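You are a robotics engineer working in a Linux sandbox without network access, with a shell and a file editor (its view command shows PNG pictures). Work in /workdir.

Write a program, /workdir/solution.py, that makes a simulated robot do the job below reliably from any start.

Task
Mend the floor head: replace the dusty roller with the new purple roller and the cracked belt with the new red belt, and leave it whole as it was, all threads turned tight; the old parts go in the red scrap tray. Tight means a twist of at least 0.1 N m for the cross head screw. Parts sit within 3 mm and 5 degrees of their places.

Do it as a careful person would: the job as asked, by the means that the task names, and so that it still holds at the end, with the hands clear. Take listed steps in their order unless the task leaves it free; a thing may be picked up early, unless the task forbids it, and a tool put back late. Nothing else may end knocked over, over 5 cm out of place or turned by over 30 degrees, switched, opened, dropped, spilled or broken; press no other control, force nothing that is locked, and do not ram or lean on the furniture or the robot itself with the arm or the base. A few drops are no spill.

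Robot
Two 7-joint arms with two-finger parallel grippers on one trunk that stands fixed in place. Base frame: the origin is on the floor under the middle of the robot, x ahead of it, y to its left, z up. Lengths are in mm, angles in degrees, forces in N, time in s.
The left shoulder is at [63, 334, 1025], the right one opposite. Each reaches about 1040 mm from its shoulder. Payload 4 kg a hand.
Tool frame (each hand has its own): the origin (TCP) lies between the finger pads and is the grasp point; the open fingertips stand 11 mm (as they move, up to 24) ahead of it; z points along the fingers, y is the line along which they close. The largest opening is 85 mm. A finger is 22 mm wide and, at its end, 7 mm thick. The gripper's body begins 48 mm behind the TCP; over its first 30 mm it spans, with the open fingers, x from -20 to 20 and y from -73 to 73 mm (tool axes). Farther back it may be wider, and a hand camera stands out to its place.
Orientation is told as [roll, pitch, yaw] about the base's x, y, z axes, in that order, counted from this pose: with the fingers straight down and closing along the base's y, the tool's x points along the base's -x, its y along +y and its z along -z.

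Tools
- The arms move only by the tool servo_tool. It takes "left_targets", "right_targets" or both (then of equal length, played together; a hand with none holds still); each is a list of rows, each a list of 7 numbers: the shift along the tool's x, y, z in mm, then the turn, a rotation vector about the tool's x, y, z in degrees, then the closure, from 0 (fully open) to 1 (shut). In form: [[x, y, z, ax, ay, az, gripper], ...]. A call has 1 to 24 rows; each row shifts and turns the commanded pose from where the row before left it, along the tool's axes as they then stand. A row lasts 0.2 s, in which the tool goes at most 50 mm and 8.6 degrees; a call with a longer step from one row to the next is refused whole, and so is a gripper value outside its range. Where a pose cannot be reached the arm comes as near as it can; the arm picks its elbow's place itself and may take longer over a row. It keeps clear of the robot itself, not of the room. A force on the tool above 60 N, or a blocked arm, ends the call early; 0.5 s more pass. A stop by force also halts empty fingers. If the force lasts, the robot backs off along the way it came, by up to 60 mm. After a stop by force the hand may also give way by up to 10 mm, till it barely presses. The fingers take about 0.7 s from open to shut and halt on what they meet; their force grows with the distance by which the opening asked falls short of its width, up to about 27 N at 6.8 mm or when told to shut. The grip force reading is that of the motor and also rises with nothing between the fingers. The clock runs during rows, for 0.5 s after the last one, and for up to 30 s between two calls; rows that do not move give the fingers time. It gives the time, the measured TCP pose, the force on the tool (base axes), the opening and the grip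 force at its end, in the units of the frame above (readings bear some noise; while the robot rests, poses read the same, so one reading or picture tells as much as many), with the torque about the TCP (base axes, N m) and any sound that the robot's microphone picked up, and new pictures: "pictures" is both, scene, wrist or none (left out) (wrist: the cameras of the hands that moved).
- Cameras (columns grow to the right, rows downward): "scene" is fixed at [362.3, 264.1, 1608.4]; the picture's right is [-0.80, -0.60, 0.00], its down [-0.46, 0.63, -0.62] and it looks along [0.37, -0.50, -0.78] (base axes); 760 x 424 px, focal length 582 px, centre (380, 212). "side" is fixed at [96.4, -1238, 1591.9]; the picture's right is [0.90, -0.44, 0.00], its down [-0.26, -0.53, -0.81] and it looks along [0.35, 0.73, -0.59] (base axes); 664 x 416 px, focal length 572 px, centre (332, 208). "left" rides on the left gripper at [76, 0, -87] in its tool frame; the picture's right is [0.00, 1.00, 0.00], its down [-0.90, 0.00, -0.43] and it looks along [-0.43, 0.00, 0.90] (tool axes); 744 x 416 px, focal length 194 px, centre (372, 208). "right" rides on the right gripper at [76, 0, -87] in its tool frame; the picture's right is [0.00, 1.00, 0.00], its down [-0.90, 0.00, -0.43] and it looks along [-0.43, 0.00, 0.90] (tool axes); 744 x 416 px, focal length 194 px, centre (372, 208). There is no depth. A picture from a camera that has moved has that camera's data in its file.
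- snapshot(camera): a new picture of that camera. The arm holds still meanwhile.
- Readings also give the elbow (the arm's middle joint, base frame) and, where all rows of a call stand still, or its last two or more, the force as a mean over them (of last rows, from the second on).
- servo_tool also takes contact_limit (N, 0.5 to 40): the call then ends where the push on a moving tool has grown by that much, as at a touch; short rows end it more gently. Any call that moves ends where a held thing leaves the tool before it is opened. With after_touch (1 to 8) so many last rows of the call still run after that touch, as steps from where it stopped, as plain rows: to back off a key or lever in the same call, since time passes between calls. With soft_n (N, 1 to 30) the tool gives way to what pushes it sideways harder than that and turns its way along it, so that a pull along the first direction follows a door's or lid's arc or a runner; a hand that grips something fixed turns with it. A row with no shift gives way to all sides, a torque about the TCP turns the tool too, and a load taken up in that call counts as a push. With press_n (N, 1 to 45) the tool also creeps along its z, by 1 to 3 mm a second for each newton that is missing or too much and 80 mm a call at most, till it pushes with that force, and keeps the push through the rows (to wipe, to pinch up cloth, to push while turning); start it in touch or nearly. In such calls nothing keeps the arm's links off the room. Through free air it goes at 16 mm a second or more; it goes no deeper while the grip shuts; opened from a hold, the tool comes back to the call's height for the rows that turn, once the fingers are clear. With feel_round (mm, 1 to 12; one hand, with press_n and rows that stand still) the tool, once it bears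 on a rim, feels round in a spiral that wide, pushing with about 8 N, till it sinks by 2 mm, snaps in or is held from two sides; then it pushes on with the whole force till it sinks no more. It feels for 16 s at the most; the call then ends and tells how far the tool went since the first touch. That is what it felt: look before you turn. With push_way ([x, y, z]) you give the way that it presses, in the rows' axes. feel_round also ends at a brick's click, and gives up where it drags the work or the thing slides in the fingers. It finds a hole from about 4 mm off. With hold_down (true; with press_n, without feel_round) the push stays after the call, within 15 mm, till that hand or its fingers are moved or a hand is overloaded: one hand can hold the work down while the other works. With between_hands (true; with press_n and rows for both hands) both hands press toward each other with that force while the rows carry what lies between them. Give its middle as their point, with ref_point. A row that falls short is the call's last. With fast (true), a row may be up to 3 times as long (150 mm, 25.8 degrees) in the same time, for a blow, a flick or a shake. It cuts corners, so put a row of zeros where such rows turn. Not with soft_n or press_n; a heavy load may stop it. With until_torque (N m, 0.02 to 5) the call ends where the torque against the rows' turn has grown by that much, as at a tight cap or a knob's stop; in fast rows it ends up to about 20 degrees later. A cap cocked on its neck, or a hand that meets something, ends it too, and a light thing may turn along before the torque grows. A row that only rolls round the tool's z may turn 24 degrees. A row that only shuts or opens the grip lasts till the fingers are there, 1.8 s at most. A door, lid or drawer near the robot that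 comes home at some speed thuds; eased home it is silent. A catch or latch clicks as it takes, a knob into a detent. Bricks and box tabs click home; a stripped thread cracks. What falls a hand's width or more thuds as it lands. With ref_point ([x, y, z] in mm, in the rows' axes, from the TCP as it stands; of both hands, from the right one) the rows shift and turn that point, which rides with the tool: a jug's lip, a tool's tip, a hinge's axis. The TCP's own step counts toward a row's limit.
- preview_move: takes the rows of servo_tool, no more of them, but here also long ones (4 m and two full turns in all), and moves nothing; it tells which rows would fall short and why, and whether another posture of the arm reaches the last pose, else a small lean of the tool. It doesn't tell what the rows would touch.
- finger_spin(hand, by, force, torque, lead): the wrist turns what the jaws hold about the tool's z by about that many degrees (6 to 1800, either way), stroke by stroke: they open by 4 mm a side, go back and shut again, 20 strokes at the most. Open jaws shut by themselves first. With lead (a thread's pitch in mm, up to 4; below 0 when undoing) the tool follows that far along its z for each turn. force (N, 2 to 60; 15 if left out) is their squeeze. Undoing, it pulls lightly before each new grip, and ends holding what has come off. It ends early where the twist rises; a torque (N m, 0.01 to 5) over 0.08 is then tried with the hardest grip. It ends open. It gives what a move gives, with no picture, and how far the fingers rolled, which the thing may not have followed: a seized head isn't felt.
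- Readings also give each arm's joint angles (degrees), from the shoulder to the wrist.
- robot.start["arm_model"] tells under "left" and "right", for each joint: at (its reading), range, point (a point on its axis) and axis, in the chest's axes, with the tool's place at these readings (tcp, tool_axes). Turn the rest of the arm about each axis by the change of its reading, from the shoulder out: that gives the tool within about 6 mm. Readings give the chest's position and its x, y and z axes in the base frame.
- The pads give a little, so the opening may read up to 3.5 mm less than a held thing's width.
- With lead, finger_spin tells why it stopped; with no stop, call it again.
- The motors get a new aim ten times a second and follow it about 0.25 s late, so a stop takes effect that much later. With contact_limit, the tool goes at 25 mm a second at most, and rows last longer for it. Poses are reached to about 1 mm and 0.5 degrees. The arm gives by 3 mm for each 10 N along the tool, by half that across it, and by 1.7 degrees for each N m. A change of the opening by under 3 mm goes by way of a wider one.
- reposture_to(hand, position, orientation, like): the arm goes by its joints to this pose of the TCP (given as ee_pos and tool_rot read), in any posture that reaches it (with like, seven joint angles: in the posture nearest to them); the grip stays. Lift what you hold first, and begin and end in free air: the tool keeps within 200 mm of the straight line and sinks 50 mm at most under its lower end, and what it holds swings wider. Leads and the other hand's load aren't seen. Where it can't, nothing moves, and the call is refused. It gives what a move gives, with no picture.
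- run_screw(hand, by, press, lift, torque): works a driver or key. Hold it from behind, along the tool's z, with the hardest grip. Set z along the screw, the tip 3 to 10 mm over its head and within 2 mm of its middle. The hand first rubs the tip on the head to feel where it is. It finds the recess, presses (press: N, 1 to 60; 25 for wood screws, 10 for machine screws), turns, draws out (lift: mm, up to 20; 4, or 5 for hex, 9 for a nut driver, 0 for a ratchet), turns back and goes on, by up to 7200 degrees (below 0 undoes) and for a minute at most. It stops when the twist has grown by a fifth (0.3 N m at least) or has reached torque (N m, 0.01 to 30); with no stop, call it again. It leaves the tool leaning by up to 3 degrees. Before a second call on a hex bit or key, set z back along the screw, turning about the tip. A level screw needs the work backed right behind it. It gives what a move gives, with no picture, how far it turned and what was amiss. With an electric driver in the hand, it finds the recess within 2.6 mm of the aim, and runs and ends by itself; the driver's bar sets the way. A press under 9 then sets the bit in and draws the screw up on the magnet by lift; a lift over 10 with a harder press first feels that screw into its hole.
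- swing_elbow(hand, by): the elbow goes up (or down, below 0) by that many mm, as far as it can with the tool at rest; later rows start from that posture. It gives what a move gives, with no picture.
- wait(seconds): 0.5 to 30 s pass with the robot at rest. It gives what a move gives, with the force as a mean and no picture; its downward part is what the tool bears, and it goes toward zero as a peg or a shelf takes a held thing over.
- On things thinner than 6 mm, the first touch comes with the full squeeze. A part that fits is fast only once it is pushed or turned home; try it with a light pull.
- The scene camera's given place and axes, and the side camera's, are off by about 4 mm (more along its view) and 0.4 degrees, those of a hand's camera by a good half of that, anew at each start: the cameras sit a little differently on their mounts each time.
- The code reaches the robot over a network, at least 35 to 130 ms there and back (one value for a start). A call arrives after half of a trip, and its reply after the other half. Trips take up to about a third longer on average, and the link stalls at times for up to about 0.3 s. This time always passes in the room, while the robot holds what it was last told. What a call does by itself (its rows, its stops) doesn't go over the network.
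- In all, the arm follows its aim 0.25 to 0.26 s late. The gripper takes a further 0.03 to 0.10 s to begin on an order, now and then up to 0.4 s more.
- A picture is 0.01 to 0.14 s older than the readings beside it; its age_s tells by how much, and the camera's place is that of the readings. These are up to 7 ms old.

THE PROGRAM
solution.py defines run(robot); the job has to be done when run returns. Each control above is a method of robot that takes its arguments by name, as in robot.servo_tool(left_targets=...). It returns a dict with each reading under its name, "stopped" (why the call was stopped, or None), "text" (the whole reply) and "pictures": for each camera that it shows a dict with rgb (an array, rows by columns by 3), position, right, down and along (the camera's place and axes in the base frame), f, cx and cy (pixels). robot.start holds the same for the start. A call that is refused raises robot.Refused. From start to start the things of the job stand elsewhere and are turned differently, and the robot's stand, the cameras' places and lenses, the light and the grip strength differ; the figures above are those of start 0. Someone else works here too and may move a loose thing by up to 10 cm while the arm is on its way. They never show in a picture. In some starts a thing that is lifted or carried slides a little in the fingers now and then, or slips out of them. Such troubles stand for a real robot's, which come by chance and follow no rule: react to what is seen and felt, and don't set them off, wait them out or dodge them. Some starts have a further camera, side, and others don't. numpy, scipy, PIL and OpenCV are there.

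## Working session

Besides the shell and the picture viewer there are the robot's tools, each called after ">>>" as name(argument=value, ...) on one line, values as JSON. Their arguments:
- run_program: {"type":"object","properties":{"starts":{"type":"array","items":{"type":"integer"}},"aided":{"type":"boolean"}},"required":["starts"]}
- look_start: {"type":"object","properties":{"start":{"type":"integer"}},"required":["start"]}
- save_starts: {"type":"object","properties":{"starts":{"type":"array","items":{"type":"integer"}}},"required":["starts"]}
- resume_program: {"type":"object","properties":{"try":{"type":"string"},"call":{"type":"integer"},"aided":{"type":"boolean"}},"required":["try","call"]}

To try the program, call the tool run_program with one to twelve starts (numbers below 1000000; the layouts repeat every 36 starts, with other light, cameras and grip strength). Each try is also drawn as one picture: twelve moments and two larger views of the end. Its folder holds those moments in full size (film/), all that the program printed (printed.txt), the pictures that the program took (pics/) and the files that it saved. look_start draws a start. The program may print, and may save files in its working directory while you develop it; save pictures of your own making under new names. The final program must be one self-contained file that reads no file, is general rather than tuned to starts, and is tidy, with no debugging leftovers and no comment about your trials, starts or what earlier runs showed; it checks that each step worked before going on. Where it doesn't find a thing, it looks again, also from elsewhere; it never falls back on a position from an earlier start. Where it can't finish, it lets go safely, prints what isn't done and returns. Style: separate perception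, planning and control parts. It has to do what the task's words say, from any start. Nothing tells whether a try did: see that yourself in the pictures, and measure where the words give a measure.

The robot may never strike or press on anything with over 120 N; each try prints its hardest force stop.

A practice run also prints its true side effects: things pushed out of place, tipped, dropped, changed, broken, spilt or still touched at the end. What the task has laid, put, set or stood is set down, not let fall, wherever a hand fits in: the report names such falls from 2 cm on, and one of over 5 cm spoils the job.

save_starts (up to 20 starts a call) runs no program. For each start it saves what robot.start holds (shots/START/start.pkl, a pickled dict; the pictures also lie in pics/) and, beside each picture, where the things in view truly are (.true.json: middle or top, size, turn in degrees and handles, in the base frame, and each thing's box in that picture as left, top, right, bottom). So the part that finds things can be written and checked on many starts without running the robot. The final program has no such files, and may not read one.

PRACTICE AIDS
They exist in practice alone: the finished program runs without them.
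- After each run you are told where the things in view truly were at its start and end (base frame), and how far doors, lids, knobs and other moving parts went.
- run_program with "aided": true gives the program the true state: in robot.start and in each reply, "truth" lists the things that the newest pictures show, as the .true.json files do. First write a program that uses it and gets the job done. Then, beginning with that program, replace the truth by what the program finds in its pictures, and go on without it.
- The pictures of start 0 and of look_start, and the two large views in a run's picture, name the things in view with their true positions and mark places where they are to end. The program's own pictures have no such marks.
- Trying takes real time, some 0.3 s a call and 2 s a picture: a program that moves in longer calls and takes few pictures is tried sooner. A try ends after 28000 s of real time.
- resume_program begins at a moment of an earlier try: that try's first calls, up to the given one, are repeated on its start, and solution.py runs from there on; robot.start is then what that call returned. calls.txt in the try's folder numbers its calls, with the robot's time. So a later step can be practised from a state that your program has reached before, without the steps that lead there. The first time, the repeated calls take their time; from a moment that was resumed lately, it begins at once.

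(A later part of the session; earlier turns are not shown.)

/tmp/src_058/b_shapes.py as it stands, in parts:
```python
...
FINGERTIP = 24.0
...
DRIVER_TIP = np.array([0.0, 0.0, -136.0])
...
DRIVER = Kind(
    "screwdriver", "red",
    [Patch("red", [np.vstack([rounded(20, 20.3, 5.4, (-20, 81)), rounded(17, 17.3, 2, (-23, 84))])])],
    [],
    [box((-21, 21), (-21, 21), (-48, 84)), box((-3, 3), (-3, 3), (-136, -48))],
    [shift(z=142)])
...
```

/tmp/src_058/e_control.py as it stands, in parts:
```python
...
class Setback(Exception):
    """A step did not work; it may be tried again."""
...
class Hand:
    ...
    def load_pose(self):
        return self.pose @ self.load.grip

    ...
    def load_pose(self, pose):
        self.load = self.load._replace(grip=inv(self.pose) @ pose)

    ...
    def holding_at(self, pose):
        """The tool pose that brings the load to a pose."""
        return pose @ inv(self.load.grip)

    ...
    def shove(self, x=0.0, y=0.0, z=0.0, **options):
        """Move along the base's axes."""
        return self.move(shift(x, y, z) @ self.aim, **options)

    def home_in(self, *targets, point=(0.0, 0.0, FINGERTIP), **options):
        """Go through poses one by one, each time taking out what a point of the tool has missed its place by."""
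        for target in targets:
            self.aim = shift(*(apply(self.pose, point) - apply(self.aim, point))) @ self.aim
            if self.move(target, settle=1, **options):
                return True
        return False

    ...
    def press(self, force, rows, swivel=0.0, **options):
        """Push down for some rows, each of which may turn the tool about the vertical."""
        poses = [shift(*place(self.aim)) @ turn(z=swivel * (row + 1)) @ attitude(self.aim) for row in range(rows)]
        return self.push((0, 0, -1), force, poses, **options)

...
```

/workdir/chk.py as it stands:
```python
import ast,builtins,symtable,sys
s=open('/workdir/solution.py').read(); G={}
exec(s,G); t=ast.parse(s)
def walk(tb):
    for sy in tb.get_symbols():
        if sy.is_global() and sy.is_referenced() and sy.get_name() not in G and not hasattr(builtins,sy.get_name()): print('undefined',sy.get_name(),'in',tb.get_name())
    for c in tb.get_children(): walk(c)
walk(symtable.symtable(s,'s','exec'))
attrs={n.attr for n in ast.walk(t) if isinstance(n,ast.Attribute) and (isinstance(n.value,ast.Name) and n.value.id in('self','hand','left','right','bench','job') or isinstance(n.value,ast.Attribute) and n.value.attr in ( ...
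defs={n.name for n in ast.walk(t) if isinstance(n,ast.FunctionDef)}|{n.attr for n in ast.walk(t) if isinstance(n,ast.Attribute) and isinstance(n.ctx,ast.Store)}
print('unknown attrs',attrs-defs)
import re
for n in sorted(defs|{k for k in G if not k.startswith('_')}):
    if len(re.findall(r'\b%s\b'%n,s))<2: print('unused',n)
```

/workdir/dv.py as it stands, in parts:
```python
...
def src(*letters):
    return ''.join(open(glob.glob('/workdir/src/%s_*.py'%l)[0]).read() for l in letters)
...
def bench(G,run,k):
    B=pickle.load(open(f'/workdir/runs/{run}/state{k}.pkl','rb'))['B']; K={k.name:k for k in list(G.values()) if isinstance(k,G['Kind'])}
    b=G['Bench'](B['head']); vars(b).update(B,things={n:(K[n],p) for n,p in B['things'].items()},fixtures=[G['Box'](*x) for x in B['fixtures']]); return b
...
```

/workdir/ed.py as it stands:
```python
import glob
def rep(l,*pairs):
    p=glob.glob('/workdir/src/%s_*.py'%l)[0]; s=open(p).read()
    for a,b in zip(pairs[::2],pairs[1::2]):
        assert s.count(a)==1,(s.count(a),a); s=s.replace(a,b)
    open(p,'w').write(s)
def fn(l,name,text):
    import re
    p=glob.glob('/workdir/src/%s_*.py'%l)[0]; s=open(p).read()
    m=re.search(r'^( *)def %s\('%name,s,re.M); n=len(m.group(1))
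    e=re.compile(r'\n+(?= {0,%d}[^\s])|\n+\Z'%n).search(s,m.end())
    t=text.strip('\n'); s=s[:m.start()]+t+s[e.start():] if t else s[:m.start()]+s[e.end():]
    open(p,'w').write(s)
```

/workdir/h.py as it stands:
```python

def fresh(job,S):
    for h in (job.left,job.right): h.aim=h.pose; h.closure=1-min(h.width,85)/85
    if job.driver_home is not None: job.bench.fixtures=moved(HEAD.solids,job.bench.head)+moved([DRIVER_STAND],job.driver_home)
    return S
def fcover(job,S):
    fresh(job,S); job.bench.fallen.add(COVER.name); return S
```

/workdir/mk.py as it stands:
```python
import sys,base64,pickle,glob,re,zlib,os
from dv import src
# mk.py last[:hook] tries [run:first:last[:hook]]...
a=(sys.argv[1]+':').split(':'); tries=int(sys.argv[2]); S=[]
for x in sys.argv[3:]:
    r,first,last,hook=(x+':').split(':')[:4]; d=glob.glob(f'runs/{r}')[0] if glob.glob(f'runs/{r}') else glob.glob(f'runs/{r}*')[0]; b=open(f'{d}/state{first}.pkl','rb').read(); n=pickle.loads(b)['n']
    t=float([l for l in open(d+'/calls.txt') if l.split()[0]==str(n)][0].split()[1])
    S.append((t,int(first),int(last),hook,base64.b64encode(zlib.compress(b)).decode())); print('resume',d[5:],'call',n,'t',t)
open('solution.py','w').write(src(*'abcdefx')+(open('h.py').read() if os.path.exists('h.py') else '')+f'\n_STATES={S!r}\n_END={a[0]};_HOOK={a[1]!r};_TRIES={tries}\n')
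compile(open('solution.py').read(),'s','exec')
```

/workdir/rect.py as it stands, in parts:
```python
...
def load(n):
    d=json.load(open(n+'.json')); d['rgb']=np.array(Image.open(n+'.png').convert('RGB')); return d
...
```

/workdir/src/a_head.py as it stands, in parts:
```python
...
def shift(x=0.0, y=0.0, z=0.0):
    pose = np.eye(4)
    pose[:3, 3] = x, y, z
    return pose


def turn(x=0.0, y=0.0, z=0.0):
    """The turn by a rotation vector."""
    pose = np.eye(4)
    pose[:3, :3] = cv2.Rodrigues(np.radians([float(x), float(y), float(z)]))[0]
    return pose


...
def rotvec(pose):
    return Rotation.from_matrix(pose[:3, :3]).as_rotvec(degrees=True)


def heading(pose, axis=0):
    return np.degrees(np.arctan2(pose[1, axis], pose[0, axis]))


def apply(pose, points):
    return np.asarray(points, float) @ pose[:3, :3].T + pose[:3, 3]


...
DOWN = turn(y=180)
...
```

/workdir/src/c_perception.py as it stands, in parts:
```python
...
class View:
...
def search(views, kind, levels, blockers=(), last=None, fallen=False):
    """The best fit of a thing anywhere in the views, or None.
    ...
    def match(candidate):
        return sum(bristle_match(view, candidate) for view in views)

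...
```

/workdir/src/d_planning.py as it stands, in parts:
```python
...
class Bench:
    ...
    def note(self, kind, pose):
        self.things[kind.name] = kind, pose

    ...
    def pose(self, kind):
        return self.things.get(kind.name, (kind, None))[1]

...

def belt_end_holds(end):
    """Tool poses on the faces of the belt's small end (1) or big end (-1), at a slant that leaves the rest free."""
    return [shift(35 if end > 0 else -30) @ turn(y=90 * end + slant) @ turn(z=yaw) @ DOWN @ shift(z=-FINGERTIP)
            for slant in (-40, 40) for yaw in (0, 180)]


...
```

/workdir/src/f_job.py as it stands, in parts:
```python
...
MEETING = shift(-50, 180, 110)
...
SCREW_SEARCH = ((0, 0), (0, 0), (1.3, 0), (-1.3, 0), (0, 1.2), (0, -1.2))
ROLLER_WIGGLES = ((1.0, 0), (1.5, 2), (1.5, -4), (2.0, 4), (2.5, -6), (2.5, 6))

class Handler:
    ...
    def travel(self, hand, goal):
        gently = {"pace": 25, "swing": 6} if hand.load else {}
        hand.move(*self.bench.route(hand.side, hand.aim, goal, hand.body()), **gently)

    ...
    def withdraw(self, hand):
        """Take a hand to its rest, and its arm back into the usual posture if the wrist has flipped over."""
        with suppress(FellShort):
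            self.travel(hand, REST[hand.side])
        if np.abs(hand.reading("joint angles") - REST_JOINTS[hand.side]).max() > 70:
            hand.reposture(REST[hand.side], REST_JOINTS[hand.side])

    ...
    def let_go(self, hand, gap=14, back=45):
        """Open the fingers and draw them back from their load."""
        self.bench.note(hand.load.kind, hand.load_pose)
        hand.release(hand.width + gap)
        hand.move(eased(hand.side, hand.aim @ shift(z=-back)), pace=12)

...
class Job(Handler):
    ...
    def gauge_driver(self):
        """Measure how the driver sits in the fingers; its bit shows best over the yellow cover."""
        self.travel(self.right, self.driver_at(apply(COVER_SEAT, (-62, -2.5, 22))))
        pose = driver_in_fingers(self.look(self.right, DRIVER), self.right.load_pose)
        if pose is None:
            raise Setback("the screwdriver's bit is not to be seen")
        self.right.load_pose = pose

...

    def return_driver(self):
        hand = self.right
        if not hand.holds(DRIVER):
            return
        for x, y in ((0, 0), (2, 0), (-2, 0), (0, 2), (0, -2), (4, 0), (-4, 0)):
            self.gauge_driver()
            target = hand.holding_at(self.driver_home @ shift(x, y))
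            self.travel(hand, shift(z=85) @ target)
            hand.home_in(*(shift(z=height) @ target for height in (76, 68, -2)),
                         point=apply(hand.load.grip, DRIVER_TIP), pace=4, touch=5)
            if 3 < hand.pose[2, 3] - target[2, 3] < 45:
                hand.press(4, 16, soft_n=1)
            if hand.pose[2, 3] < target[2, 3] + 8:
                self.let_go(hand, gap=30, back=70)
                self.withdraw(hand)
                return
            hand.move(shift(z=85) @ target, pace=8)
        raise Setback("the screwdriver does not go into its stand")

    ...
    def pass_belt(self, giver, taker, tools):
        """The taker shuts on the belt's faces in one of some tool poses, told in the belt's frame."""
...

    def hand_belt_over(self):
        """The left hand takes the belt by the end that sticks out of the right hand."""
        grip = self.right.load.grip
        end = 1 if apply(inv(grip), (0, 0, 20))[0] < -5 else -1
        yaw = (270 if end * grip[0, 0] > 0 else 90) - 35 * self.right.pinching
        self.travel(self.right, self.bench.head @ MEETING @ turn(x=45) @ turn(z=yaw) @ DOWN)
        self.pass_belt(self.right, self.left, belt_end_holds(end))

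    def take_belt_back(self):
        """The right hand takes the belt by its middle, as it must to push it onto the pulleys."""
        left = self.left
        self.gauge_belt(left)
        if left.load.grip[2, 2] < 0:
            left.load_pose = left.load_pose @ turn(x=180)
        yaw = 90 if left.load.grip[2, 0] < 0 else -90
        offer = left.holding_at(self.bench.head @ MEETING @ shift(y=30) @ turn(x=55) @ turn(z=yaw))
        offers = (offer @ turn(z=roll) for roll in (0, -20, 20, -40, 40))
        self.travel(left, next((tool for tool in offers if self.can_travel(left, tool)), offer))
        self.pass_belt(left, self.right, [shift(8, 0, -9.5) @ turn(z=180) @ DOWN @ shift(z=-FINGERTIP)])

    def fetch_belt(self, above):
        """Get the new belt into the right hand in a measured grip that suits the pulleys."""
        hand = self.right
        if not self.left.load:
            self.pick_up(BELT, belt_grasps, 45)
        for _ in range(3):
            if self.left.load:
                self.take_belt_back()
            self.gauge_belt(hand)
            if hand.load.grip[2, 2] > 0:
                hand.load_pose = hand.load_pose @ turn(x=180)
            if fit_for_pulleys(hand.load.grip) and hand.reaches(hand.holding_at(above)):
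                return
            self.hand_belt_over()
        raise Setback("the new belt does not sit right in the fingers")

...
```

```bash
cd /workdir && cp -r src /tmp/src_064; grep -H SETBACK runs/064_*/log.txt | cut -c10-; grep -oh "sound[^J]*" runs/064_*/log.txt | sed 's/[0-9.]\+/N/g' | sort | uniq -c | sort -rn | head -5; python - <<'E'
import json,glob,pickle,collections
c=collections.Counter()
for f in glob.glob('/workdir/shots/*/pics/*.true.json'):
    d=json.load(open(f)); d=d if isinstance(d,list) else d.get('things')
    for t in d:
        if t['name'].startswith('way bar'): c[str({k:v for k,v in t.items() if k in('at','value','slid','q','now')})]+=1; last=t
print(c,{k:v for k,v in last.items() if k not in('name','box')})
o=[]
for r in sorted(glob.glob('runs/05[36]_*')+glob.glob('runs/064_*')):
    f=open(r+'/views.pkl','rb'); T=[]
    while True:
        try: T+=[t for t in pickle.load(f)['truth'] or [] if t['name']=='red belt']
        except EOFError: break
    if T[-1]['centre'][2]==760: o.append(f"{r[-2:]}:{T[0].get('tilt')}->{T[-1]['yaw']:.0f}/{T[-1].get('tilt')}")
print(' '.join(o))
E
```

```text
start52/log.txt:SETBACK the new belt slipped out of the fingers
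start53/log.txt:SETBACK something is in the way of the new belt
start67/log.txt:SETBACK the screwdriver does not go into its stand
start71/log.txt:SETBACK the dusty roller slipped out of the fingers
start71/log.txt:SETBACK the dusty roller slipped out of the fingers
Counter({"{'now': -5.0}": 104}) {'centre': [834.0, -510.0, 828.0], 'moves': 'slides', 'axis': [-1.0, 0.0, 0.01], 'now': -5.0, 'shut_open': [-5.0, 5.0]}
37:6->-90/0 38:90->-89/0 39:6->-90/0 43:90->-90/0 45:90->-89/0 60:6->-89/0 40:6->-89/0 44:90->91/180 47:90->-89/0 48:90->91/180 50:6->-89/0 51:90->-90/0 54:90->89/180 55:90->-89/0 61:90->-89/1 52:90->91/180 53:90->90/180 57:6->-89/0 58:6->-89/0 59:90->90/180 64:2->-90/0 65:2->-89/0 66:2->-89/0 67:2->-90/0 68:2->-90/0 69:6->-89/0 71:2->-89/0
```

```bash
cd /workdir && grep -h -i "click\|thud" runs/064_start59/log.txt runs/064_start58/log.txt | sed 's/ J .*//; s/ F .* w / w /' | cut -c1-140 | head -8; cat > t21.py <<'E'
from t20 import *
import glob,re
def R(l):
    r,q,y=map(float,re.search(r'   (\S+) F',l).group(1).split(',')); return (turn(z=y)@turn(y=q)@turn(x=r)@DOWN)[:3,:3]
for r in sorted(glob.glob('runs/05[36]_*')+glob.glob('runs/064_*')):
    L=open(r+'/log.txt').read().split('STEP 8')[-1].split('STEP 9')[0].split('\n'); last={}; up=None
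    sp=[l for l in L if l.startswith('SPOT new belt')]
    if 'STEP 8' not in open(r+'/log.txt').read() or not sp or not sp[0].endswith(' 90'): continue
    for l in L:
        m=re.match(r'\d+ ([rl]) (\d+) ',l)
        if m and ' 0 s ' not in l:
            last[m.group(1)]=l
            if m.group(1)=='l' and up is None and float(re.search(r' w (\S+)',l).group(1))<12 and m.group(2)=='2': up=R(l).T@R(last['r'])@[0,0,-1]
        if l.startswith('GAUGE') and up is not None:
            yaw,tilt=map(float,l.split()[-2:]); print(r[-2:],'up.x=%.1f'%((R(last['l'])@up)[:2]@[np.cos(np.radians(yaw)),np.sin(np.radians(yaw))]),end=' | '); break
E
python t21.py
```

```text
401 l 18 c 629.9,-107.2,969.3   0.7,74.9,80.8 w 0.2 heard: click / row 12 (left hand): touch
354 l 18 c 631.5,-108.7,968.5   0.6,75,80.8 w 0.0 heard: click / row 13 (left hand): touch
38 up.x=-1.0 | 43 up.x=-1.0 | 56 up.x=-1.0 | 44 up.x=-1.0 | 47 up.x=-1.0 | 48 up.x=-1.0 | 51 up.x=-0.3 | 54 up.x=-1.0 | 55 up.x=-1.0 | 61 up.x=-1.0 | 53 up.x=-1.0 | 59 up.x=-1.0 | 
```

```bash
cd /workdir && for s in 064_start59 056_start61 064_start57 064_start69; do echo $s; sed -n '/^STEP 8/,/^STEP 9/p' runs/$s/log.txt | awk '/^[0-9]+ [rl] /{if($3==2 && $2!=h && h!="" && $0~/ w [89]\./){print L[h]; print $0; h=$2} else if(h=="" && $3==2) h=$2; L[$2]=$0}' | sed 's/ F .* w / w /' | cut -c1-120; done; python - <<'E'
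from ed import *
fn('d','belt_end_holds','''def belt_end_holds(end):
    """Tool poses on the faces of the belt's small end (1) or big end (-1), slanted so as to leave its upper run free."""
    return [shift(35 if end > 0 else -30) @ turn(y=130 * end) @ turn(z=yaw) @ DOWN @ shift(z=-FINGERTIP) for yaw in (0, 180)]
''')
fn('f','hand_belt_over','''    def hand_belt_over(self):
        """The left hand takes the belt by the end that sticks out of the right hand."""
        grip = self.right.load.grip
        holds = belt_end_holds(1 if apply(inv(grip), (0, 0, 20))[0] < -5 else -1)
        yaw = 270 - heading(DOWN @ grip @ holds[0], axis=2)
        self.travel(self.right, self.bench.head @ MEETING @ turn(x=45) @ turn(z=yaw) @ DOWN)
        self.pass_belt(self.right, self.left, holds)
''')
rep('f','''        if left.load.grip[2, 2] < 0:
            left.load_pose = left.load_pose @ turn(x=180)
''','','''            if hand.load.grip[2, 2] > 0:
''','''            if hand.load.grip[2, 2] > 0 and not hand.pinching:
''')
E
python mk.py 2 3 064_start59:8:9 064_start53:8:9
```

```text
064_start59
263 r 7  634.7,-89.1,887.8   30.3,-35.1,45.2 w 2.4  J 0,50,-5,75,-47,62,-101
269 l 2  645.6,-28.1,915.3   44.9,4.7,-171.1 w 9.2  J 19,45,8,81,-65,50,21
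280 l 6  638.3,-22.8,920.5   0.9,75.9,91.7 w 8.8  J -7,64,-25,76,-67,60,132
286 r 2  636.6,-77,889.6   0.8,-55.2,89.4 w 8.5  J -8,55,-15,76,-50,60,-60
056_start61
297 r 19  632.5,-88.1,890.6   -30,35.7,-134.5 w 2.7  J -18,57,-41,75,-15,50,58
303 l 2  657.2,-20.2,927.2   -43.6,2.2,2.5 w 9.2  J -3,57,-38,63,-12,52,167
316 l 5  634.5,-16.1,927.1   0,-71.1,-90.1 w 9.0  J 4,57,-1,77,-79,72,-47
323 r 2  634,-66.5,904   0,55.2,-89.9 w 8.9  J -23,64,-52,76,-12,47,94
064_start57
251 r 1  631.2,-88.6,888.2   0.5,44.9,-89.4 w 8.8  J -21,59,-48,76,-5,48,87
257 l 2  631,-7,911.1   -2.4,83.8,87.7 w 9.3  J -17,74,-40,76,-57,56,135
270 l 6  634.1,-18.3,926.4   -0.8,74,88.7 w 8.7  J -13,65,-36,76,-54,54,125
277 r 2  633.5,-65.8,904.3   0.7,55.6,-89.7 w 8.8  J -24,65,-54,77,-10,46,93
064_start69
251 r 1  632.9,-88.3,888   -0.4,45.2,-90.3 w 8.7  J -22,62,-53,75,1,49,82
257 l 2  634.9,-5.2,909.6   3.4,84.9,93.5 w 9.5  J -17,75,-40,75,-57,57,134
270 l 6  637.5,-17.4,923.2   0,74,90.6 w 8.8  J -13,66,-37,76,-54,52,125
277 r 2  637.3,-65.7,903.9   -0.4,55.1,-90 w 8.9  J -24,67,-58,74,-4,48,88
resume 064_start59 call 242 t 496.9
resume 064_start53 call 229 t 457.0
```

>>> resume_program(try="064_start59", call=242, aided=true)

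```text
start 59: the program ran to its end; ended at 664 s after 69 calls; force stops 0; side effects: none; picture: runs/065_start59/film.png
truly, at the start (base frame, mm): purple roller middle [552.0, -248.0, 743.0], turned -90.0 degrees; red belt middle [583.0, -389.0, 724.0], turned -51.0 degrees; yellow belt cover middle [685.0, -146.0, 767.0], turned -90.0 degrees; grey sole plate middle [685.0, -263.0, 786.0], turned -90.0 degrees; cross head screw middle [693.0, -188.0, 781.0], turned -90.0 degrees; dusty roller middle [647.0, -253.0, 760.0], turned -90.0 degrees; scrap top [658.0, -570.0, 724.0], turned -90.0 degrees; red scrap tray middle [658.0, -570.0, 732.0], turned -90.0 degrees; yellow bristle strip middle [610.0, -725.0, 785.0], turned -90.0 degrees; electric cross screwdriver middle [829.0, -460.0, 879.0], turned -90.0 degrees; green bristle strip middle [660.0, -725.0, 785.0], turned -90.0 degrees; way bar (green end pushed in: it drives in; red: o middle [834.0, -460.0, 828.0], slid to -5.0 (shut -5.0, open 5.0); green bristle strip middle [710.0, -725.0, 785.0], turned -90.0 degrees; electric cross screwdriver shaft middle [828.0, -460.0, 775.0], turned to 0.0 degrees (shut 0.0, open 360.0); yellow bristle strip middle [760.0, -725.0, 785.0], turned -90.0 degrees
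truly, at the end (base frame, mm): purple roller middle [647.0, -253.0, 760.0], turned -90.0 degrees; red belt middle [676.0, -149.0, 760.0], turned -90.0 degrees; yellow belt cover middle [645.0, -42.0, 747.0], turned -90.0 degrees; grey sole plate middle [751.0, -280.0, 792.0], turned -90.0 degrees; cross head screw middle [760.0, -205.0, 787.0], turned 138.0 degrees; cross head screw middle [760.0, -371.0, 787.0], turned -69.0 degrees; cross head screw middle [808.0, -357.0, 788.0], turned -61.0 degrees; dusty roller middle [657.0, -585.0, 742.0], turned 0.0 degrees; cracked belt middle [658.0, -544.0, 737.0], turned -90.0 degrees; scrap top [658.0, -571.0, 724.0], turned -90.0 degrees; leaflet middle [890.0, -109.0, 868.0], turned -89.0 degrees; electric cross screwdriver middle [831.0, -461.0, 879.0], turned -91.0 degrees; way bar (green end pushed in: it drives in; red: o middle [835.0, -461.0, 828.0], slid to -5.0 (shut -5.0, open 5.0); electric cross screwdriver shaft middle [828.0, -461.0, 775.0], turned to 11949.1 degrees (shut 0.0, open 360.0); blue mailer right front ear middle [477.0, 461.0, 721.0], turned to -0.0 degrees (shut 90.0, open 0.0); blue mailer right inner wall middle [560.0, 381.0, 721.0], turned to 0.0 degrees (shut 90.0, open 0.0)
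truly, parts that move: way bar (green end pushed in: it drives in; red: o slides from -5 (shut) to 5 (open) mm: -5 at the start, -5 to -5 on the way, -5 at the end; electric cross screwdriver shaft turns from 0 (shut) to 360 (open) degrees: 0 at the start, 0 to 11949.1 on the way, 11949.1 at the end; blue mailer right front ear turns from 90 (shut) to 0 (open) degrees: -0 at the start, -0 to -0 on the way, -0 at the end; blue mailer right wall top turns from 90 (shut) to 0 (open) degrees: 0 at the start, 0 to 0 on the way, 0 at the end; blue mailer right inner wall turns from 90 (shut) to 0 (open) degrees: 0 at the start, 0 to 0 on the way, 0 at the end; blue mailer right outer wall turns from 90 (shut) to 0 (open) degrees: -0 at the start, -0 to -0 on the way, -0 at the end; blue mailer front wall turns from 90 (shut) to 0 (open) degrees: 0 at the start, 0 to 0 on the way, 0 at the end; blue mailer right back ear turns from 90 (shut) to 0 (open) degrees: 0 at the start, 0 to 0 on the way, 0 at the end
ok 0
```

```bash
cd /workdir && cat > ho.sh <<'E'
for s in "$@"; do echo $s; sed -n '/^STEP 8/,/^STEP 9/p' runs/$s/log.txt | awk '/^[0-9]+ [rl] /{if($3==2 && $2!=h && h!="" && $0~/ w [89]\./){print L[h]; print $0; h=$2} else if(h=="" && $3==2) h=$2; L[$2]=$0}' | sed 's/ F .* w / w /' | cut -c1-120; done
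E
sh ho.sh 065_start59; grep -B42 "SETBACK" runs/064_start67/log.txt | grep "TIP\|touch\|pp" | sed 's/ J .*//; s/ w [^ ]*//' | cut -c1-125 | tail -12;  grep -A22 "SETBACK" runs/064_start67/log.txt | grep "TIP\|touch\|pp\|STEP" | sed 's/ J .*//; s/ w [^ ]*//' | cut -c1-125; grep "SPOT screwd" runs/064_start67/log.txt | cut -c1-150
```

```text
065_start59
263 r 19  634,-87.8,885   -29.3,-35.5,134.7 w 2.6  J -7,52,-18,75,-36,56,-37
269 l 2  601.6,-36.1,901.6   47,-0.5,-179.9 w 8.7  J 18,48,7,80,-63,59,24
280 l 6  632.9,-19.7,917.2   -1.7,-74.6,-88.5 w 8.6  J 8,60,7,77,-87,79,-43
286 r 2  634.9,-75.3,890.9   1.1,-54.7,89.7 w 8.6  J -8,55,-15,76,-49,61,-61
105 r 19 c 826,-460,932.5   0.3,-56.3,-0.2 F 0,-0.5,-1.7 M -0.05,0.03,-0.05 row 3: touch
TIP [ 628.8 -146.1  798.2] [ 0.4 -2.2  0. ] | T  [627, -147, 847] [629, -147, 798] [-0.03, 0, 1]
112 r 19 c 821.3,-460.5,933.6   -0.2,-54.2,0.3 F -0.5,-0.4,-3.4 M 0.02,-0.09,0.02 row 3: touch
TIP [ 627.6 -146.3  800.1] [-0.  -1.9  0.1] | T  [626, -147, 849] [628, -147, 800] [-0.03, 0, 1]
119 r 19 c 824.7,-456.2,939.8   0,-52.5,0.1 F -1.5,-0.2,-2.2 M 0.03,0.03,0.02 row 2: touch
TIP [ 626.5 -147.9  799.5] [ 0.1 -1.   0.1] | T  [626, -148, 848] [627, -148, 799] [-0.01, 0, 1]
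126 r 19 c 825.2,-462.5,934.8   0.4,-51.6,-0.2 F -0.1,-0.2,-3 M 0.03,0.01,0.02 row 4: touch
TIP [ 621.  -146.1  804.1] [0.2 0.2 0.1] | T  [622, -147, 853] [622, -147, 804] [0.01, 0, 1]
133 r 19 c 828.3,-459.7,940.5   0.4,-51.8,-0.2 F -0.3,-0.1,-1.9 M 0.02,0.04,-0.01 row 4: touch
TIP [ 622.3 -145.4  803.6] [ 0.2 -0.  -0. ] | T  [623, -146, 852] [623, -146, 803] [0.01, 0, 1]
140 r 19 c 822.3,-460.4,928.5   -0.2,-51.8,0.1 F 3.4,-1.4,-6.7 M 0.3,-0.97,0.17 row 7: touch
TIP [ 623.4 -145.8  804.6] [-0.  -0.2  0.1] | T  [624, -146, 853] [623, -146, 804] [0.01, 0, 1]
149 r 19 c 824.2,-460.2,876.7   -0.3,-51.3,0.3 F 0.1,0.4,-1.2 M -0.02,0,-0.03 row 19: touch
SPOT screwdriver [ 828.7 -462.5  722.2] [-0.  0.  0.] | T 
SPOT screwdriver [ 828.3 -460.6  724.9] [-0.  0.  0.] | T [829, -460, 879] -90.0 0
SPOT screwdriver [ 827.6 -461.1  725.8] [0. 0. 0.] | T [829, -460, 879] -90.0 0 ; [828, -460, 775] [828, -460, 726] [0.01, 0, 1]
SPOT screwdriver [ 830.1 -458.1  725.5] [-0.  0.  0.] | T [831, -458, 879] -90.0 2
```

```bash
cd /workdir && awk '$1>=76 && $1<=106 || /^TIP/ && n>=76 && n<=106 {print} /^[0-9]/{n=$1}' runs/064_start67/log.txt | grep -v "VIEW\|^[A-SU-Za-z]" | sed 's/ J .*//; s/ w [^ ]*//' | grep " c \|TIP\|pp" | cut -c1-115 | head -14; echo; for f in runs/064_*/log.txt runs/056_*/log.txt; do awk '/^STEP/{s=$2} (s==3||s==12) && / r 1[89] c 82/{split($5,p,","); printf "%d ",p[3]} END{printf "| "}' $f; done
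```

```text
76 r 8 c 736,-204.3,924.3   -0.8,-55.7,0.7 F 0.4,-0.6,-2.9 M -0.11,-0.04,0.01 row 6: touch
77 r 7 pp 735.6,-203.7,925.7   -1.3,-56,1.1 F -0.6,-2,7.7 M -0.22,0.2,-0.04 
78 r 7 pp 735.8,-203.8,927.8   -1.3,-56,1.1 F -1.4,-1.2,7.4 M -0.23,0.15,0 
79 r 7 pp 736.2,-203.6,928.8   -1.3,-56,1.2 F -0.8,-1.6,6.8 M -0.18,0.13,0.01 
80 r 7 pp 736.1,-203.6,928.8   -1.3,-56.1,1.1 F -1.2,-1.4,8.3 M -0.2,0.17,0 
TIP [ 622.8 -146.5  802. ] [-0.1 -0.1  0.1] | T  [623, -147, 851] [623, -147, 802] [0.01, 0, 1]
85 r 4 c 687.3,-187.3,935.3   -0.5,-55.7,0.5 F -0.5,0.4,-2.4 M 0,0.04,0.02 
86 r 4 c 688.3,-187.6,931.3   -0.5,-55.7,0.5 F -0.5,0.3,-2.9 M 0,0.03,-0.01 
87 r 8 c 688.7,-188.1,925.2   -0.4,-55.7,0.4 F 0.8,-0.2,-1.8 M 0.02,0.01,0.02 row 6: touch
88 r 7 pp 689.2,-187.8,925.1   -0.5,-55.7,0.5 F -2.3,-0.1,8.7 M 0.03,0.36,0.01 
89 r 7 pp 689.3,-187.6,927.4   -0.6,-55.6,0.5 F -2.7,0.4,8.2 M -0.01,0.34,0 
90 r 7 pp 689.3,-187.5,928.7   -0.6,-55.8,0.6 F -1,0.1,6.5 M -0.03,0.22,0 
91 r 7 pp 689.3,-187.5,928.7   -0.6,-55.8,0.6 F -1.7,-0.8,6.5 M -0.04,0.23,-0.02 
TIP [ 621.9 -147.   802.2] [-0.1  0.3  0.2] | T  [622, -147, 851] [622, -147, 802] [0.01, 0, 1]

934 929 870 871 | 866 923 934 874 | 866 882 | 864 864 | 918 923 865 927 932 | 899 902 865 | 869 864 | 877 862 | 918 932 933 939 934 940 928 876 868 | 865 869 | 864 867 | 865 931 914 878 | 920 919 866 896 | 898 865 | 924 924 866 870 | 865 882 | 864 864 | 882 870 865 | | 865 | 865 865 | 924 925 867 900 930 867 | 867 | 889 924 928 866 865 | 
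```

```bash
cd /workdir && cat > t21.py <<'E'
from t20 import *
import glob,re,pickle
np.set_printoptions(precision=1); A=[]
for r in sorted(glob.glob('runs/056_*')+glob.glob('runs/064_*')):
    try: S=pickle.load(open(r+'/state3.pkl','rb'))
    except: continue
    l=[l for l in open(r+'/log.txt').read().split('STEP 2')[1].split('\n') if l.startswith('SPOT screwd')][0]
    sp=np.array(re.search(r'\[(.*?)\]',l).group(1).split(),float); T=np.array([828,-460 if sp[1]>-485 else -510,726])
    A.append([*(sp-T),*(apply(S['S']['driver_home'],DRIVER_TIP)-T),*rotvec(S['S']['driver_home'])])
A=np.array(A); print(A.mean(0),A.std(0),np.abs(A).max(0),sep='\n')
E
python t21.py; for s in 064_start57 064_start65 064_start53; do awk '/^STEP/{s=$2} (s==3||s==12) && (/ c 82/ && /touch/||/^TIP/||/pp/)' runs/$s/log.txt | sed 's/ J .*//; s/ w [^ ]*//; s/| T  \[[^]]*\]//' | cut -c1-105 | head -6; done
```

```text
[ 0.  -0.2 -0.2  0.  -0.2 -0.1 -0.  -0.   0.1]
[0.8 0.7 0.3 0.9 0.7 0.4 0.2 0.2 0.2]
[1.5 1.5 0.8 2.2 1.4 0.8 0.5 0.4 0.4]
TIP [ 621.  -146.7  803. ] [-0.1  0.7  0.2]  [621, -147, 803] [0.02, 0, 1]
98 r 19 c 821.2,-459.1,866.2   -0.6,-57.5,0.4 F 0,0.5,-2 M -0.08,-0.03,0.02 row 19: touch
TIP [ 623.1 -145.9  802.2] [ 0.1 -0.  -0.3]  [622, -146, 802] [0.01, 0, 1]
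438 r 19 c 824.3,-461.1,882.9   -0.1,-56.6,-0.2 F 0.9,1.3,-3.5 M 0.63,-0.24,0.32 row 15: touch
439 r 16 pps 822.7,-460.7,867.3   0.5,-59.2,1.3 F -3.1,-0.9,3.7 M -0.09,0.05,0.04 
TIP [ 621.8 -146.8  803.4] [0.  0.6 0.2]  [622, -148, 804] [0.01, 0, 1]
TIP [ 621.2 -145.5  802.4] [0.2 0.4 0.3]  [621, -146, 803] [0.01, 0, 1]
TIP [ 624.3 -146.3  804.1] [ 0.1 -0.4 -0. ]  [623, -147, 804] [0.01, 0, 1]
TIP [ 622.9 -146.7  802.3] [ 0.2  0.2 -0. ]  [623, -147, 803] [0.01, 0, 1]
453 r 19 c 823,-459.5,923.2   0.6,-57.6,-0.5 F -0.1,0.2,-2.7 M -0.07,0.01,0 row 5: touch
TIP [ 623.4 -148.3  802.1] [ 0.2  0.1 -0.1]  [623, -148, 803] [0.01, 0, 1]
460 r 19 c 825,-459.1,934.8   0.8,-57.7,-0.6 F -0.1,-0.3,-1.1 M -0.07,0.01,-0.01 row 3: touch
TIP [ 630.4 -146.   795.9] [-0.2 -3.6  0. ]  [629, -146, 796] [-0.05, 0, 1]
```

```bash
cd /workdir && python - <<'E'
from ed import *
fn('f','return_driver','''    def sink_driver(self, x, y):
        """Let the bit find the stand's hole under a light, yielding push; tell whether it went all the way in."""
        hand = self.right
        self.gauge_driver()
        target = hand.holding_at(self.driver_home @ shift(x, y))
        self.travel(hand, shift(z=85) @ target)
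        hand.home_in(*(shift(z=height) @ target for height in (76, 69, 56)),
                     point=apply(hand.load.grip, DRIVER_TIP), pace=3, touch=2)
        heights = [85, hand.pose[2, 3] - target[2, 3]]
        while 2 < heights[-1] < heights[-2] - 2:
            hand.press(4, 16, soft_n=1)
            heights.append(hand.pose[2, 3] - target[2, 3])
        note("sink", np.array(heights))
        return heights[-1] < 8

    def return_driver(self):
        hand = self.right
        if not hand.holds(DRIVER):
            return
        for offset in STAND_SEARCH:
            if self.sink_driver(*offset):
                self.let_go(hand, gap=30, back=70)
                self.withdraw(hand)
                return
            hand.shove(z=self.driver_home[2, 3] + 85 - hand.load_pose[2, 3], pace=8)
        raise Setback("the screwdriver does not go into its stand")
''')
rep('f','ROLLER_WIGGLES =','STAND_SEARCH = ((0, 0), (2, 0), (-2, 0), (0, 2), (0, -2), (4, 0), (-4, 0))\nROLLER_WIGGLES =')
E
cat >> h.py <<'E'

def sinks(job,S):
    for o in ((0,0),(2,0),(0,-2),(-2,0),(0,2),(0,0)):
        note('OFFSET',o,job.sink_driver(*o)); job.right.shove(z=job.driver_home[2,3]+85-job.right.load_pose[2,3],pace=8)
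    job.return_driver()
E
python mk.py 2 3 064_start67:3:4:sinks
```

```text
resume 064_start67 call 92 t 183.3
```

>>> resume_program(try="064_start67", call=92, aided=true)

```text
start 67: the program ran to its end; ended at 367 s after 66 calls; force stops 0; side effects: none; picture: runs/066_start67/film.png
truly, at the start (base frame, mm): purple roller middle [552.0, -248.0, 743.0], turned -90.0 degrees; red belt middle [584.0, -435.0, 741.0], turned -90.0 degrees; yellow belt cover middle [685.0, -146.0, 767.0], turned -90.0 degrees; grey sole plate middle [685.0, -263.0, 786.0], turned -90.0 degrees; dusty roller middle [647.0, -253.0, 760.0], turned -90.0 degrees; scrap top [658.0, -570.0, 724.0], turned -90.0 degrees; yellow bristle strip middle [610.0, -725.0, 785.0], turned -90.0 degrees; green bristle strip middle [660.0, -725.0, 785.0], turned -90.0 degrees; red scrap tray middle [658.0, -570.0, 732.0], turned -90.0 degrees; green bristle strip middle [710.0, -725.0, 785.0], turned -90.0 degrees; electric cross screwdriver middle [829.0, -460.0, 879.0], turned -90.0 degrees; yellow bristle strip middle [760.0, -725.0, 785.0], turned -90.0 degrees
truly, at the end (base frame, mm): purple roller middle [552.0, -248.0, 743.0], turned -90.0 degrees; red belt middle [584.0, -435.0, 741.0], turned -90.0 degrees; yellow belt cover middle [685.0, -146.0, 767.0], turned -90.0 degrees; grey sole plate middle [685.0, -263.0, 786.0], turned -90.0 degrees; dusty roller middle [647.0, -253.0, 760.0], turned -90.0 degrees; scrap top [658.0, -570.0, 724.0], turned -90.0 degrees; blue mailer right front ear middle [477.0, 461.0, 721.0], turned to -0.0 degrees (shut 90.0, open 0.0); blue mailer right wall top middle [560.0, 415.0, 721.0], turned to 0.0 degrees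 (shut 90.0, open 0.0); blue mailer right inner wall middle [560.0, 381.0, 721.0], turned to 0.0 degrees (shut 90.0, open 0.0); blue mailer right outer wall middle [560.0, 450.0, 721.0], turned to -0.0 degrees (shut 90.0, open 0.0); electric cross screwdriver middle [830.0, -460.0, 879.0], turned -90.0 degrees; red scrap tray middle [658.0, -570.0, 732.0], turned -90.0 degrees; blue mailer front wall middle [475.0, 580.0, 721.0], turned to 0.0 degrees (shut 90.0, open 0.0); yellow bristle strip middle [610.0, -725.0, 785.0], turned -90.0 degrees; green bristle strip middle [660.0, -725.0, 785.0], turned -90.0 degrees; blue mailer middle [560.0, 580.0, 721.0], turned -90.0 degrees
truly, parts that move: blue mailer right front ear turns from 90 (shut) to 0 (open) degrees: -0 at the start, -0 to -0 on the way, -0 at the end; blue mailer right wall top turns from 90 (shut) to 0 (open) degrees: 0 at the start, 0 to 0 on the way, 0 at the end; blue mailer right inner wall turns from 90 (shut) to 0 (open) degrees: 0 at the start, 0 to 0 on the way, 0 at the end; blue mailer right outer wall turns from 90 (shut) to 0 (open) degrees: -0 at the start, -0 to -0 on the way, -0 at the end; blue mailer front wall turns from 90 (shut) to 0 (open) degrees: 0 at the start, 0 to 0 on the way, 0 at the end; blue mailer right back ear turns from 90 (shut) to 0 (open) degrees: 0 at the start, 0 to 0 on the way, 0 at the end; blue mailer back wall turns from 90 (shut) to 0 (open) degrees: -0 at the start, -0 to -0 on the way, -0 at the end; way bar (green end pushed in: it drives in; red: o slides from -5 (shut) to 5 (open) mm: -5 at the start, -5 to -5 on the way, -5 at the end
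ok 0
```

```bash
cd /workdir && grep "^TIP\|pps\|sink\|OFFS" runs/066_start67/log.txt | sed 's/ J .*//; s/ w [^ ]*//; s/| T  \[[^]]*\]//' | cut -c1-100
```

```text
TIP [ 622.1 -147.   802. ] [-0.1  0.3  0.2]  [622, -147, 802] [0.01, 0, 1]
99 r 16 pps 824.4,-461.7,886.9   0.8,-55.5,-0.5 F 0.9,0.2,-2.8 M 0.06,0.04,0.02 
100 r 16 pps 824,-461.2,865.9   0.5,-55.2,-0.2 F 0.8,0.1,4.3 M 0.08,-0.04,-0.05 
sink [85.  55.7 21.5  0.5]
OFFSET (0, 0) True
TIP [ 625.1 -145.   801.8] [ 0.5 -1.   0.2]  [624, -146, 802] [-0.01, -0.01, 1]
108 r 16 pps 825.3,-460.5,933.2   -0.1,-55.5,0.2 F 0.3,-0.4,1.7 M -0.01,-0.01,0 
sink [85.  67.3 67.2]
OFFSET (2, 0) False
TIP [ 624.8 -146.6  799.5] [-0.1 -1.2  0.2]  [624, -147, 799] [-0.01, 0, 1]
116 r 16 pps 822.3,-461.6,909.1   0.4,-52.5,-0.1 F 0.3,1.1,-2.9 M 0.05,-0.01,-0.01 
117 r 16 pps 822.6,-461.3,874.2   0.2,-52.5,0.1 F -0.5,1.4,-1.5 M 0.03,0.03,-0.01 
118 r 16 pps 822.5,-461.1,874.2   0.2,-52.6,0.1 F -0.7,-0.2,1.6 M 0.03,-0.02,-0.01 
sink [85.  67.7 39.6  4.7  4.7]
OFFSET (0, -2) True
TIP [ 629.2 -145.3  796.6] [ 0.3 -1.8 -0. ]  [628, -146, 796] [-0.01, 0, 1]
126 r 16 pps 823.3,-459.8,891.6   0,-51.6,-0.1 F 0.4,-0.1,-3.4 M 0.02,0.02,0 
127 r 16 pps 823.1,-459.9,877.9   0,-51.7,-0.1 F -0.2,-0.6,0.3 M 0.06,-0.03,0 
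128 r 16 pps 823.1,-459.8,877.9   -0.1,-51.7,-0.1 F -0.1,0.4,1.8 M 0.03,0.01,0.02 
sink [85.  55.  17.7  4.   4. ]
OFFSET (-2, 0) True
TIP [ 623.4 -148.1  798.5] [-0.2 -0.2  0.3]  [623, -149, 798] [0.01, 0.01, 1]
136 r 16 pps 824.9,-458.8,898.3   -0.7,-51.1,0.5 F 0.4,-0.6,-3 M -0.11,0.01,0 
137 r 16 pps 824.8,-459.5,878.1   -0.3,-51,0.2 F 0.5,-1.5,2.2 M -0.17,-0.11,-0.05 
sink [85.  56.6 20.5  0.3]
OFFSET (0, 2) True
TIP [ 619.7 -149.   803.2] [-0.5  0.5  0.3]  [620, -149, 803] [0.01, 0.01, 1]
145 r 16 pps 824.8,-460,896.2   -0.1,-51,0.4 F -0.8,-0.5,-4.9 M -0.01,-0.04,0.03 
146 r 16 pps 824.2,-460.1,879.4   0.4,-51.6,0.3 F 0.6,-1.7,2.2 M -0.05,-0.01,-0.01 
sink [85.  57.8 18.2  1.4]
OFFSET (0, 0) True
TIP [ 619.3 -143.7  800.4] [-0.1  0.7 -0.1]  [620, -144, 800] [0.02, 0, 1]
154 r 16 pps 825.4,-459.3,902.1   -0.1,-51.5,0.2 F 0.1,0.3,-1.3 M -0.1,0.6,-0.03 
155 r 16 pps 825.1,-459.6,879.3   -0.1,-51.5,0.2 F -0.9,-0.6,2.8 M 0.01,0.03,-0.03 
sink [85.  58.6 22.8  0. ]
```

```bash
cd /workdir && cat > final.py <<'E'
import re
from dv import src
s=''.join(l for l in src(*'abcdef').splitlines(True) if not re.match(r'\s*note\(',l))
open('solution.py','w').write(s.rstrip('\n')+'\n'); compile(s,'s','exec')
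E
python final.py; python chk.py | grep -v "in top"; wc solution.py; awk 'length>120{print FILENAME":"FNR": "$0}' src/[a-f]_*.py | grep -v " note(" | cut -c5-
```

```text
unknown attrs set()
 1880 10429 88883 solution.py
b_shapes.py:90: WHEELS = [box((-22, 22), (-7, 7), (-9, 9), shift(90, y, -16) @ turn(y=angle)) for y in (-60, 60) for angle in (0, 45, 90, 135)]
b_shapes.py:115:      box((68, 98), (-53, 53), (-40, -5)), box((68, 140), (-20, 20), (-45, -5)), box((-77, 122), (-111, 150), (-75, -51)),
c_perception.py:150:         found = [outline_errors(view, kind.shape, pose, [*blockers, *moved(kind.screens, pose)], span) for view in views]
c_perception.py:157:         step = np.linalg.solve(weighted @ slopes[seen] + np.diag(stiffness), weighted @ errors[seen] - stiffness * drift)
c_perception.py:325:     sideways, deep, askew = float(view.hand is holder and kind is not PLATE), 3 * (kind is not PLATE), 3 * holder.pinching
d_planning.py:122:         backs = [(inv(self.head) @ pose)[0, 3] + BELT.solids[0].half[0] for kind, pose in self.things.values() if kind is BELT]
d_planning.py:171:             return min(gap, 8) / 2 + 2 * min(gap - 2, 0) + np.clip(min(room, 4 * room), -12, 4) - grasp.cost - 5 * repeats
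d_planning.py:173:         return sorted((grasp for grasp in grasps if self.allows(pose @ grasp.tool, grasp.opening)), key=worth, reverse=True)
d_planning.py:200:                     places.append((min(room[i], 20) + min(gap, 50) - abs(yaw) / 15 + liking[i], shift(*spots[i]) @ pose))
d_planning.py:251:             grasps.append(Grasp(tool, width + play, width, abs(pitch) / 12 + abs(cant) * width / 150 + (play < 10), cant))
d_planning.py:267:     """Tool poses on the faces of the belt's small end (1) or big end (-1), slanted so as to leave its upper run free."""
d_planning.py:268:     return [shift(35 if end > 0 else -30) @ turn(y=130 * end) @ turn(z=yaw) @ DOWN @ shift(z=-FINGERTIP) for yaw in (0, 180)]
d_planning.py:283:             for y, lean, pitch, yaw in itertools.product((0, -45, 45), (square, -17, -8, 0, 8, 17), (0, -25, 25), (90, 270))]
d_planning.py:293:     return [Grasp(shift(z=PLATE_HOLD - 2) @ turn(z=90) @ DOWN @ canted(cant), 32, 16, cant, cant) for cant in (0, 1.5, 3)]
e_control.py:100:         return "every row is in reach" in self.link.ask("preview_move", **self.rows(self.path(targets, 250, 45)))["text"]
f_job.py:197:         """Leave the right hand's load on the table, after a look at what lies there. The sole plate stays on the head."""
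f_job.py:492:         """No fingers fit beside a roller in the head: the left hand raises it by its pulley and the right takes over."""
f_job.py:541:         others = [solid for other, pose in self.bench.things.values() if other.name not in (kind.name, ROLLER.name, BELT.name)
f_job.py:567:         """Get the new roller into the right hand with its square ends level; each new grip takes out some of its roll."""
f_job.py:628:         for tool in self.bench.meetings([belt @ tool for tool in tools], moved(hand_boxes(giver.width + 12), giver.pose)):
f_job.py:734:         self.settle(COVER_SEAT, ((3.5, 55), (3.5, 48), (3.5, 18), (0, 15), (0, 12), (0, -2)), ((-50, 0, 2.5), (50, 0, 2.5)))
```

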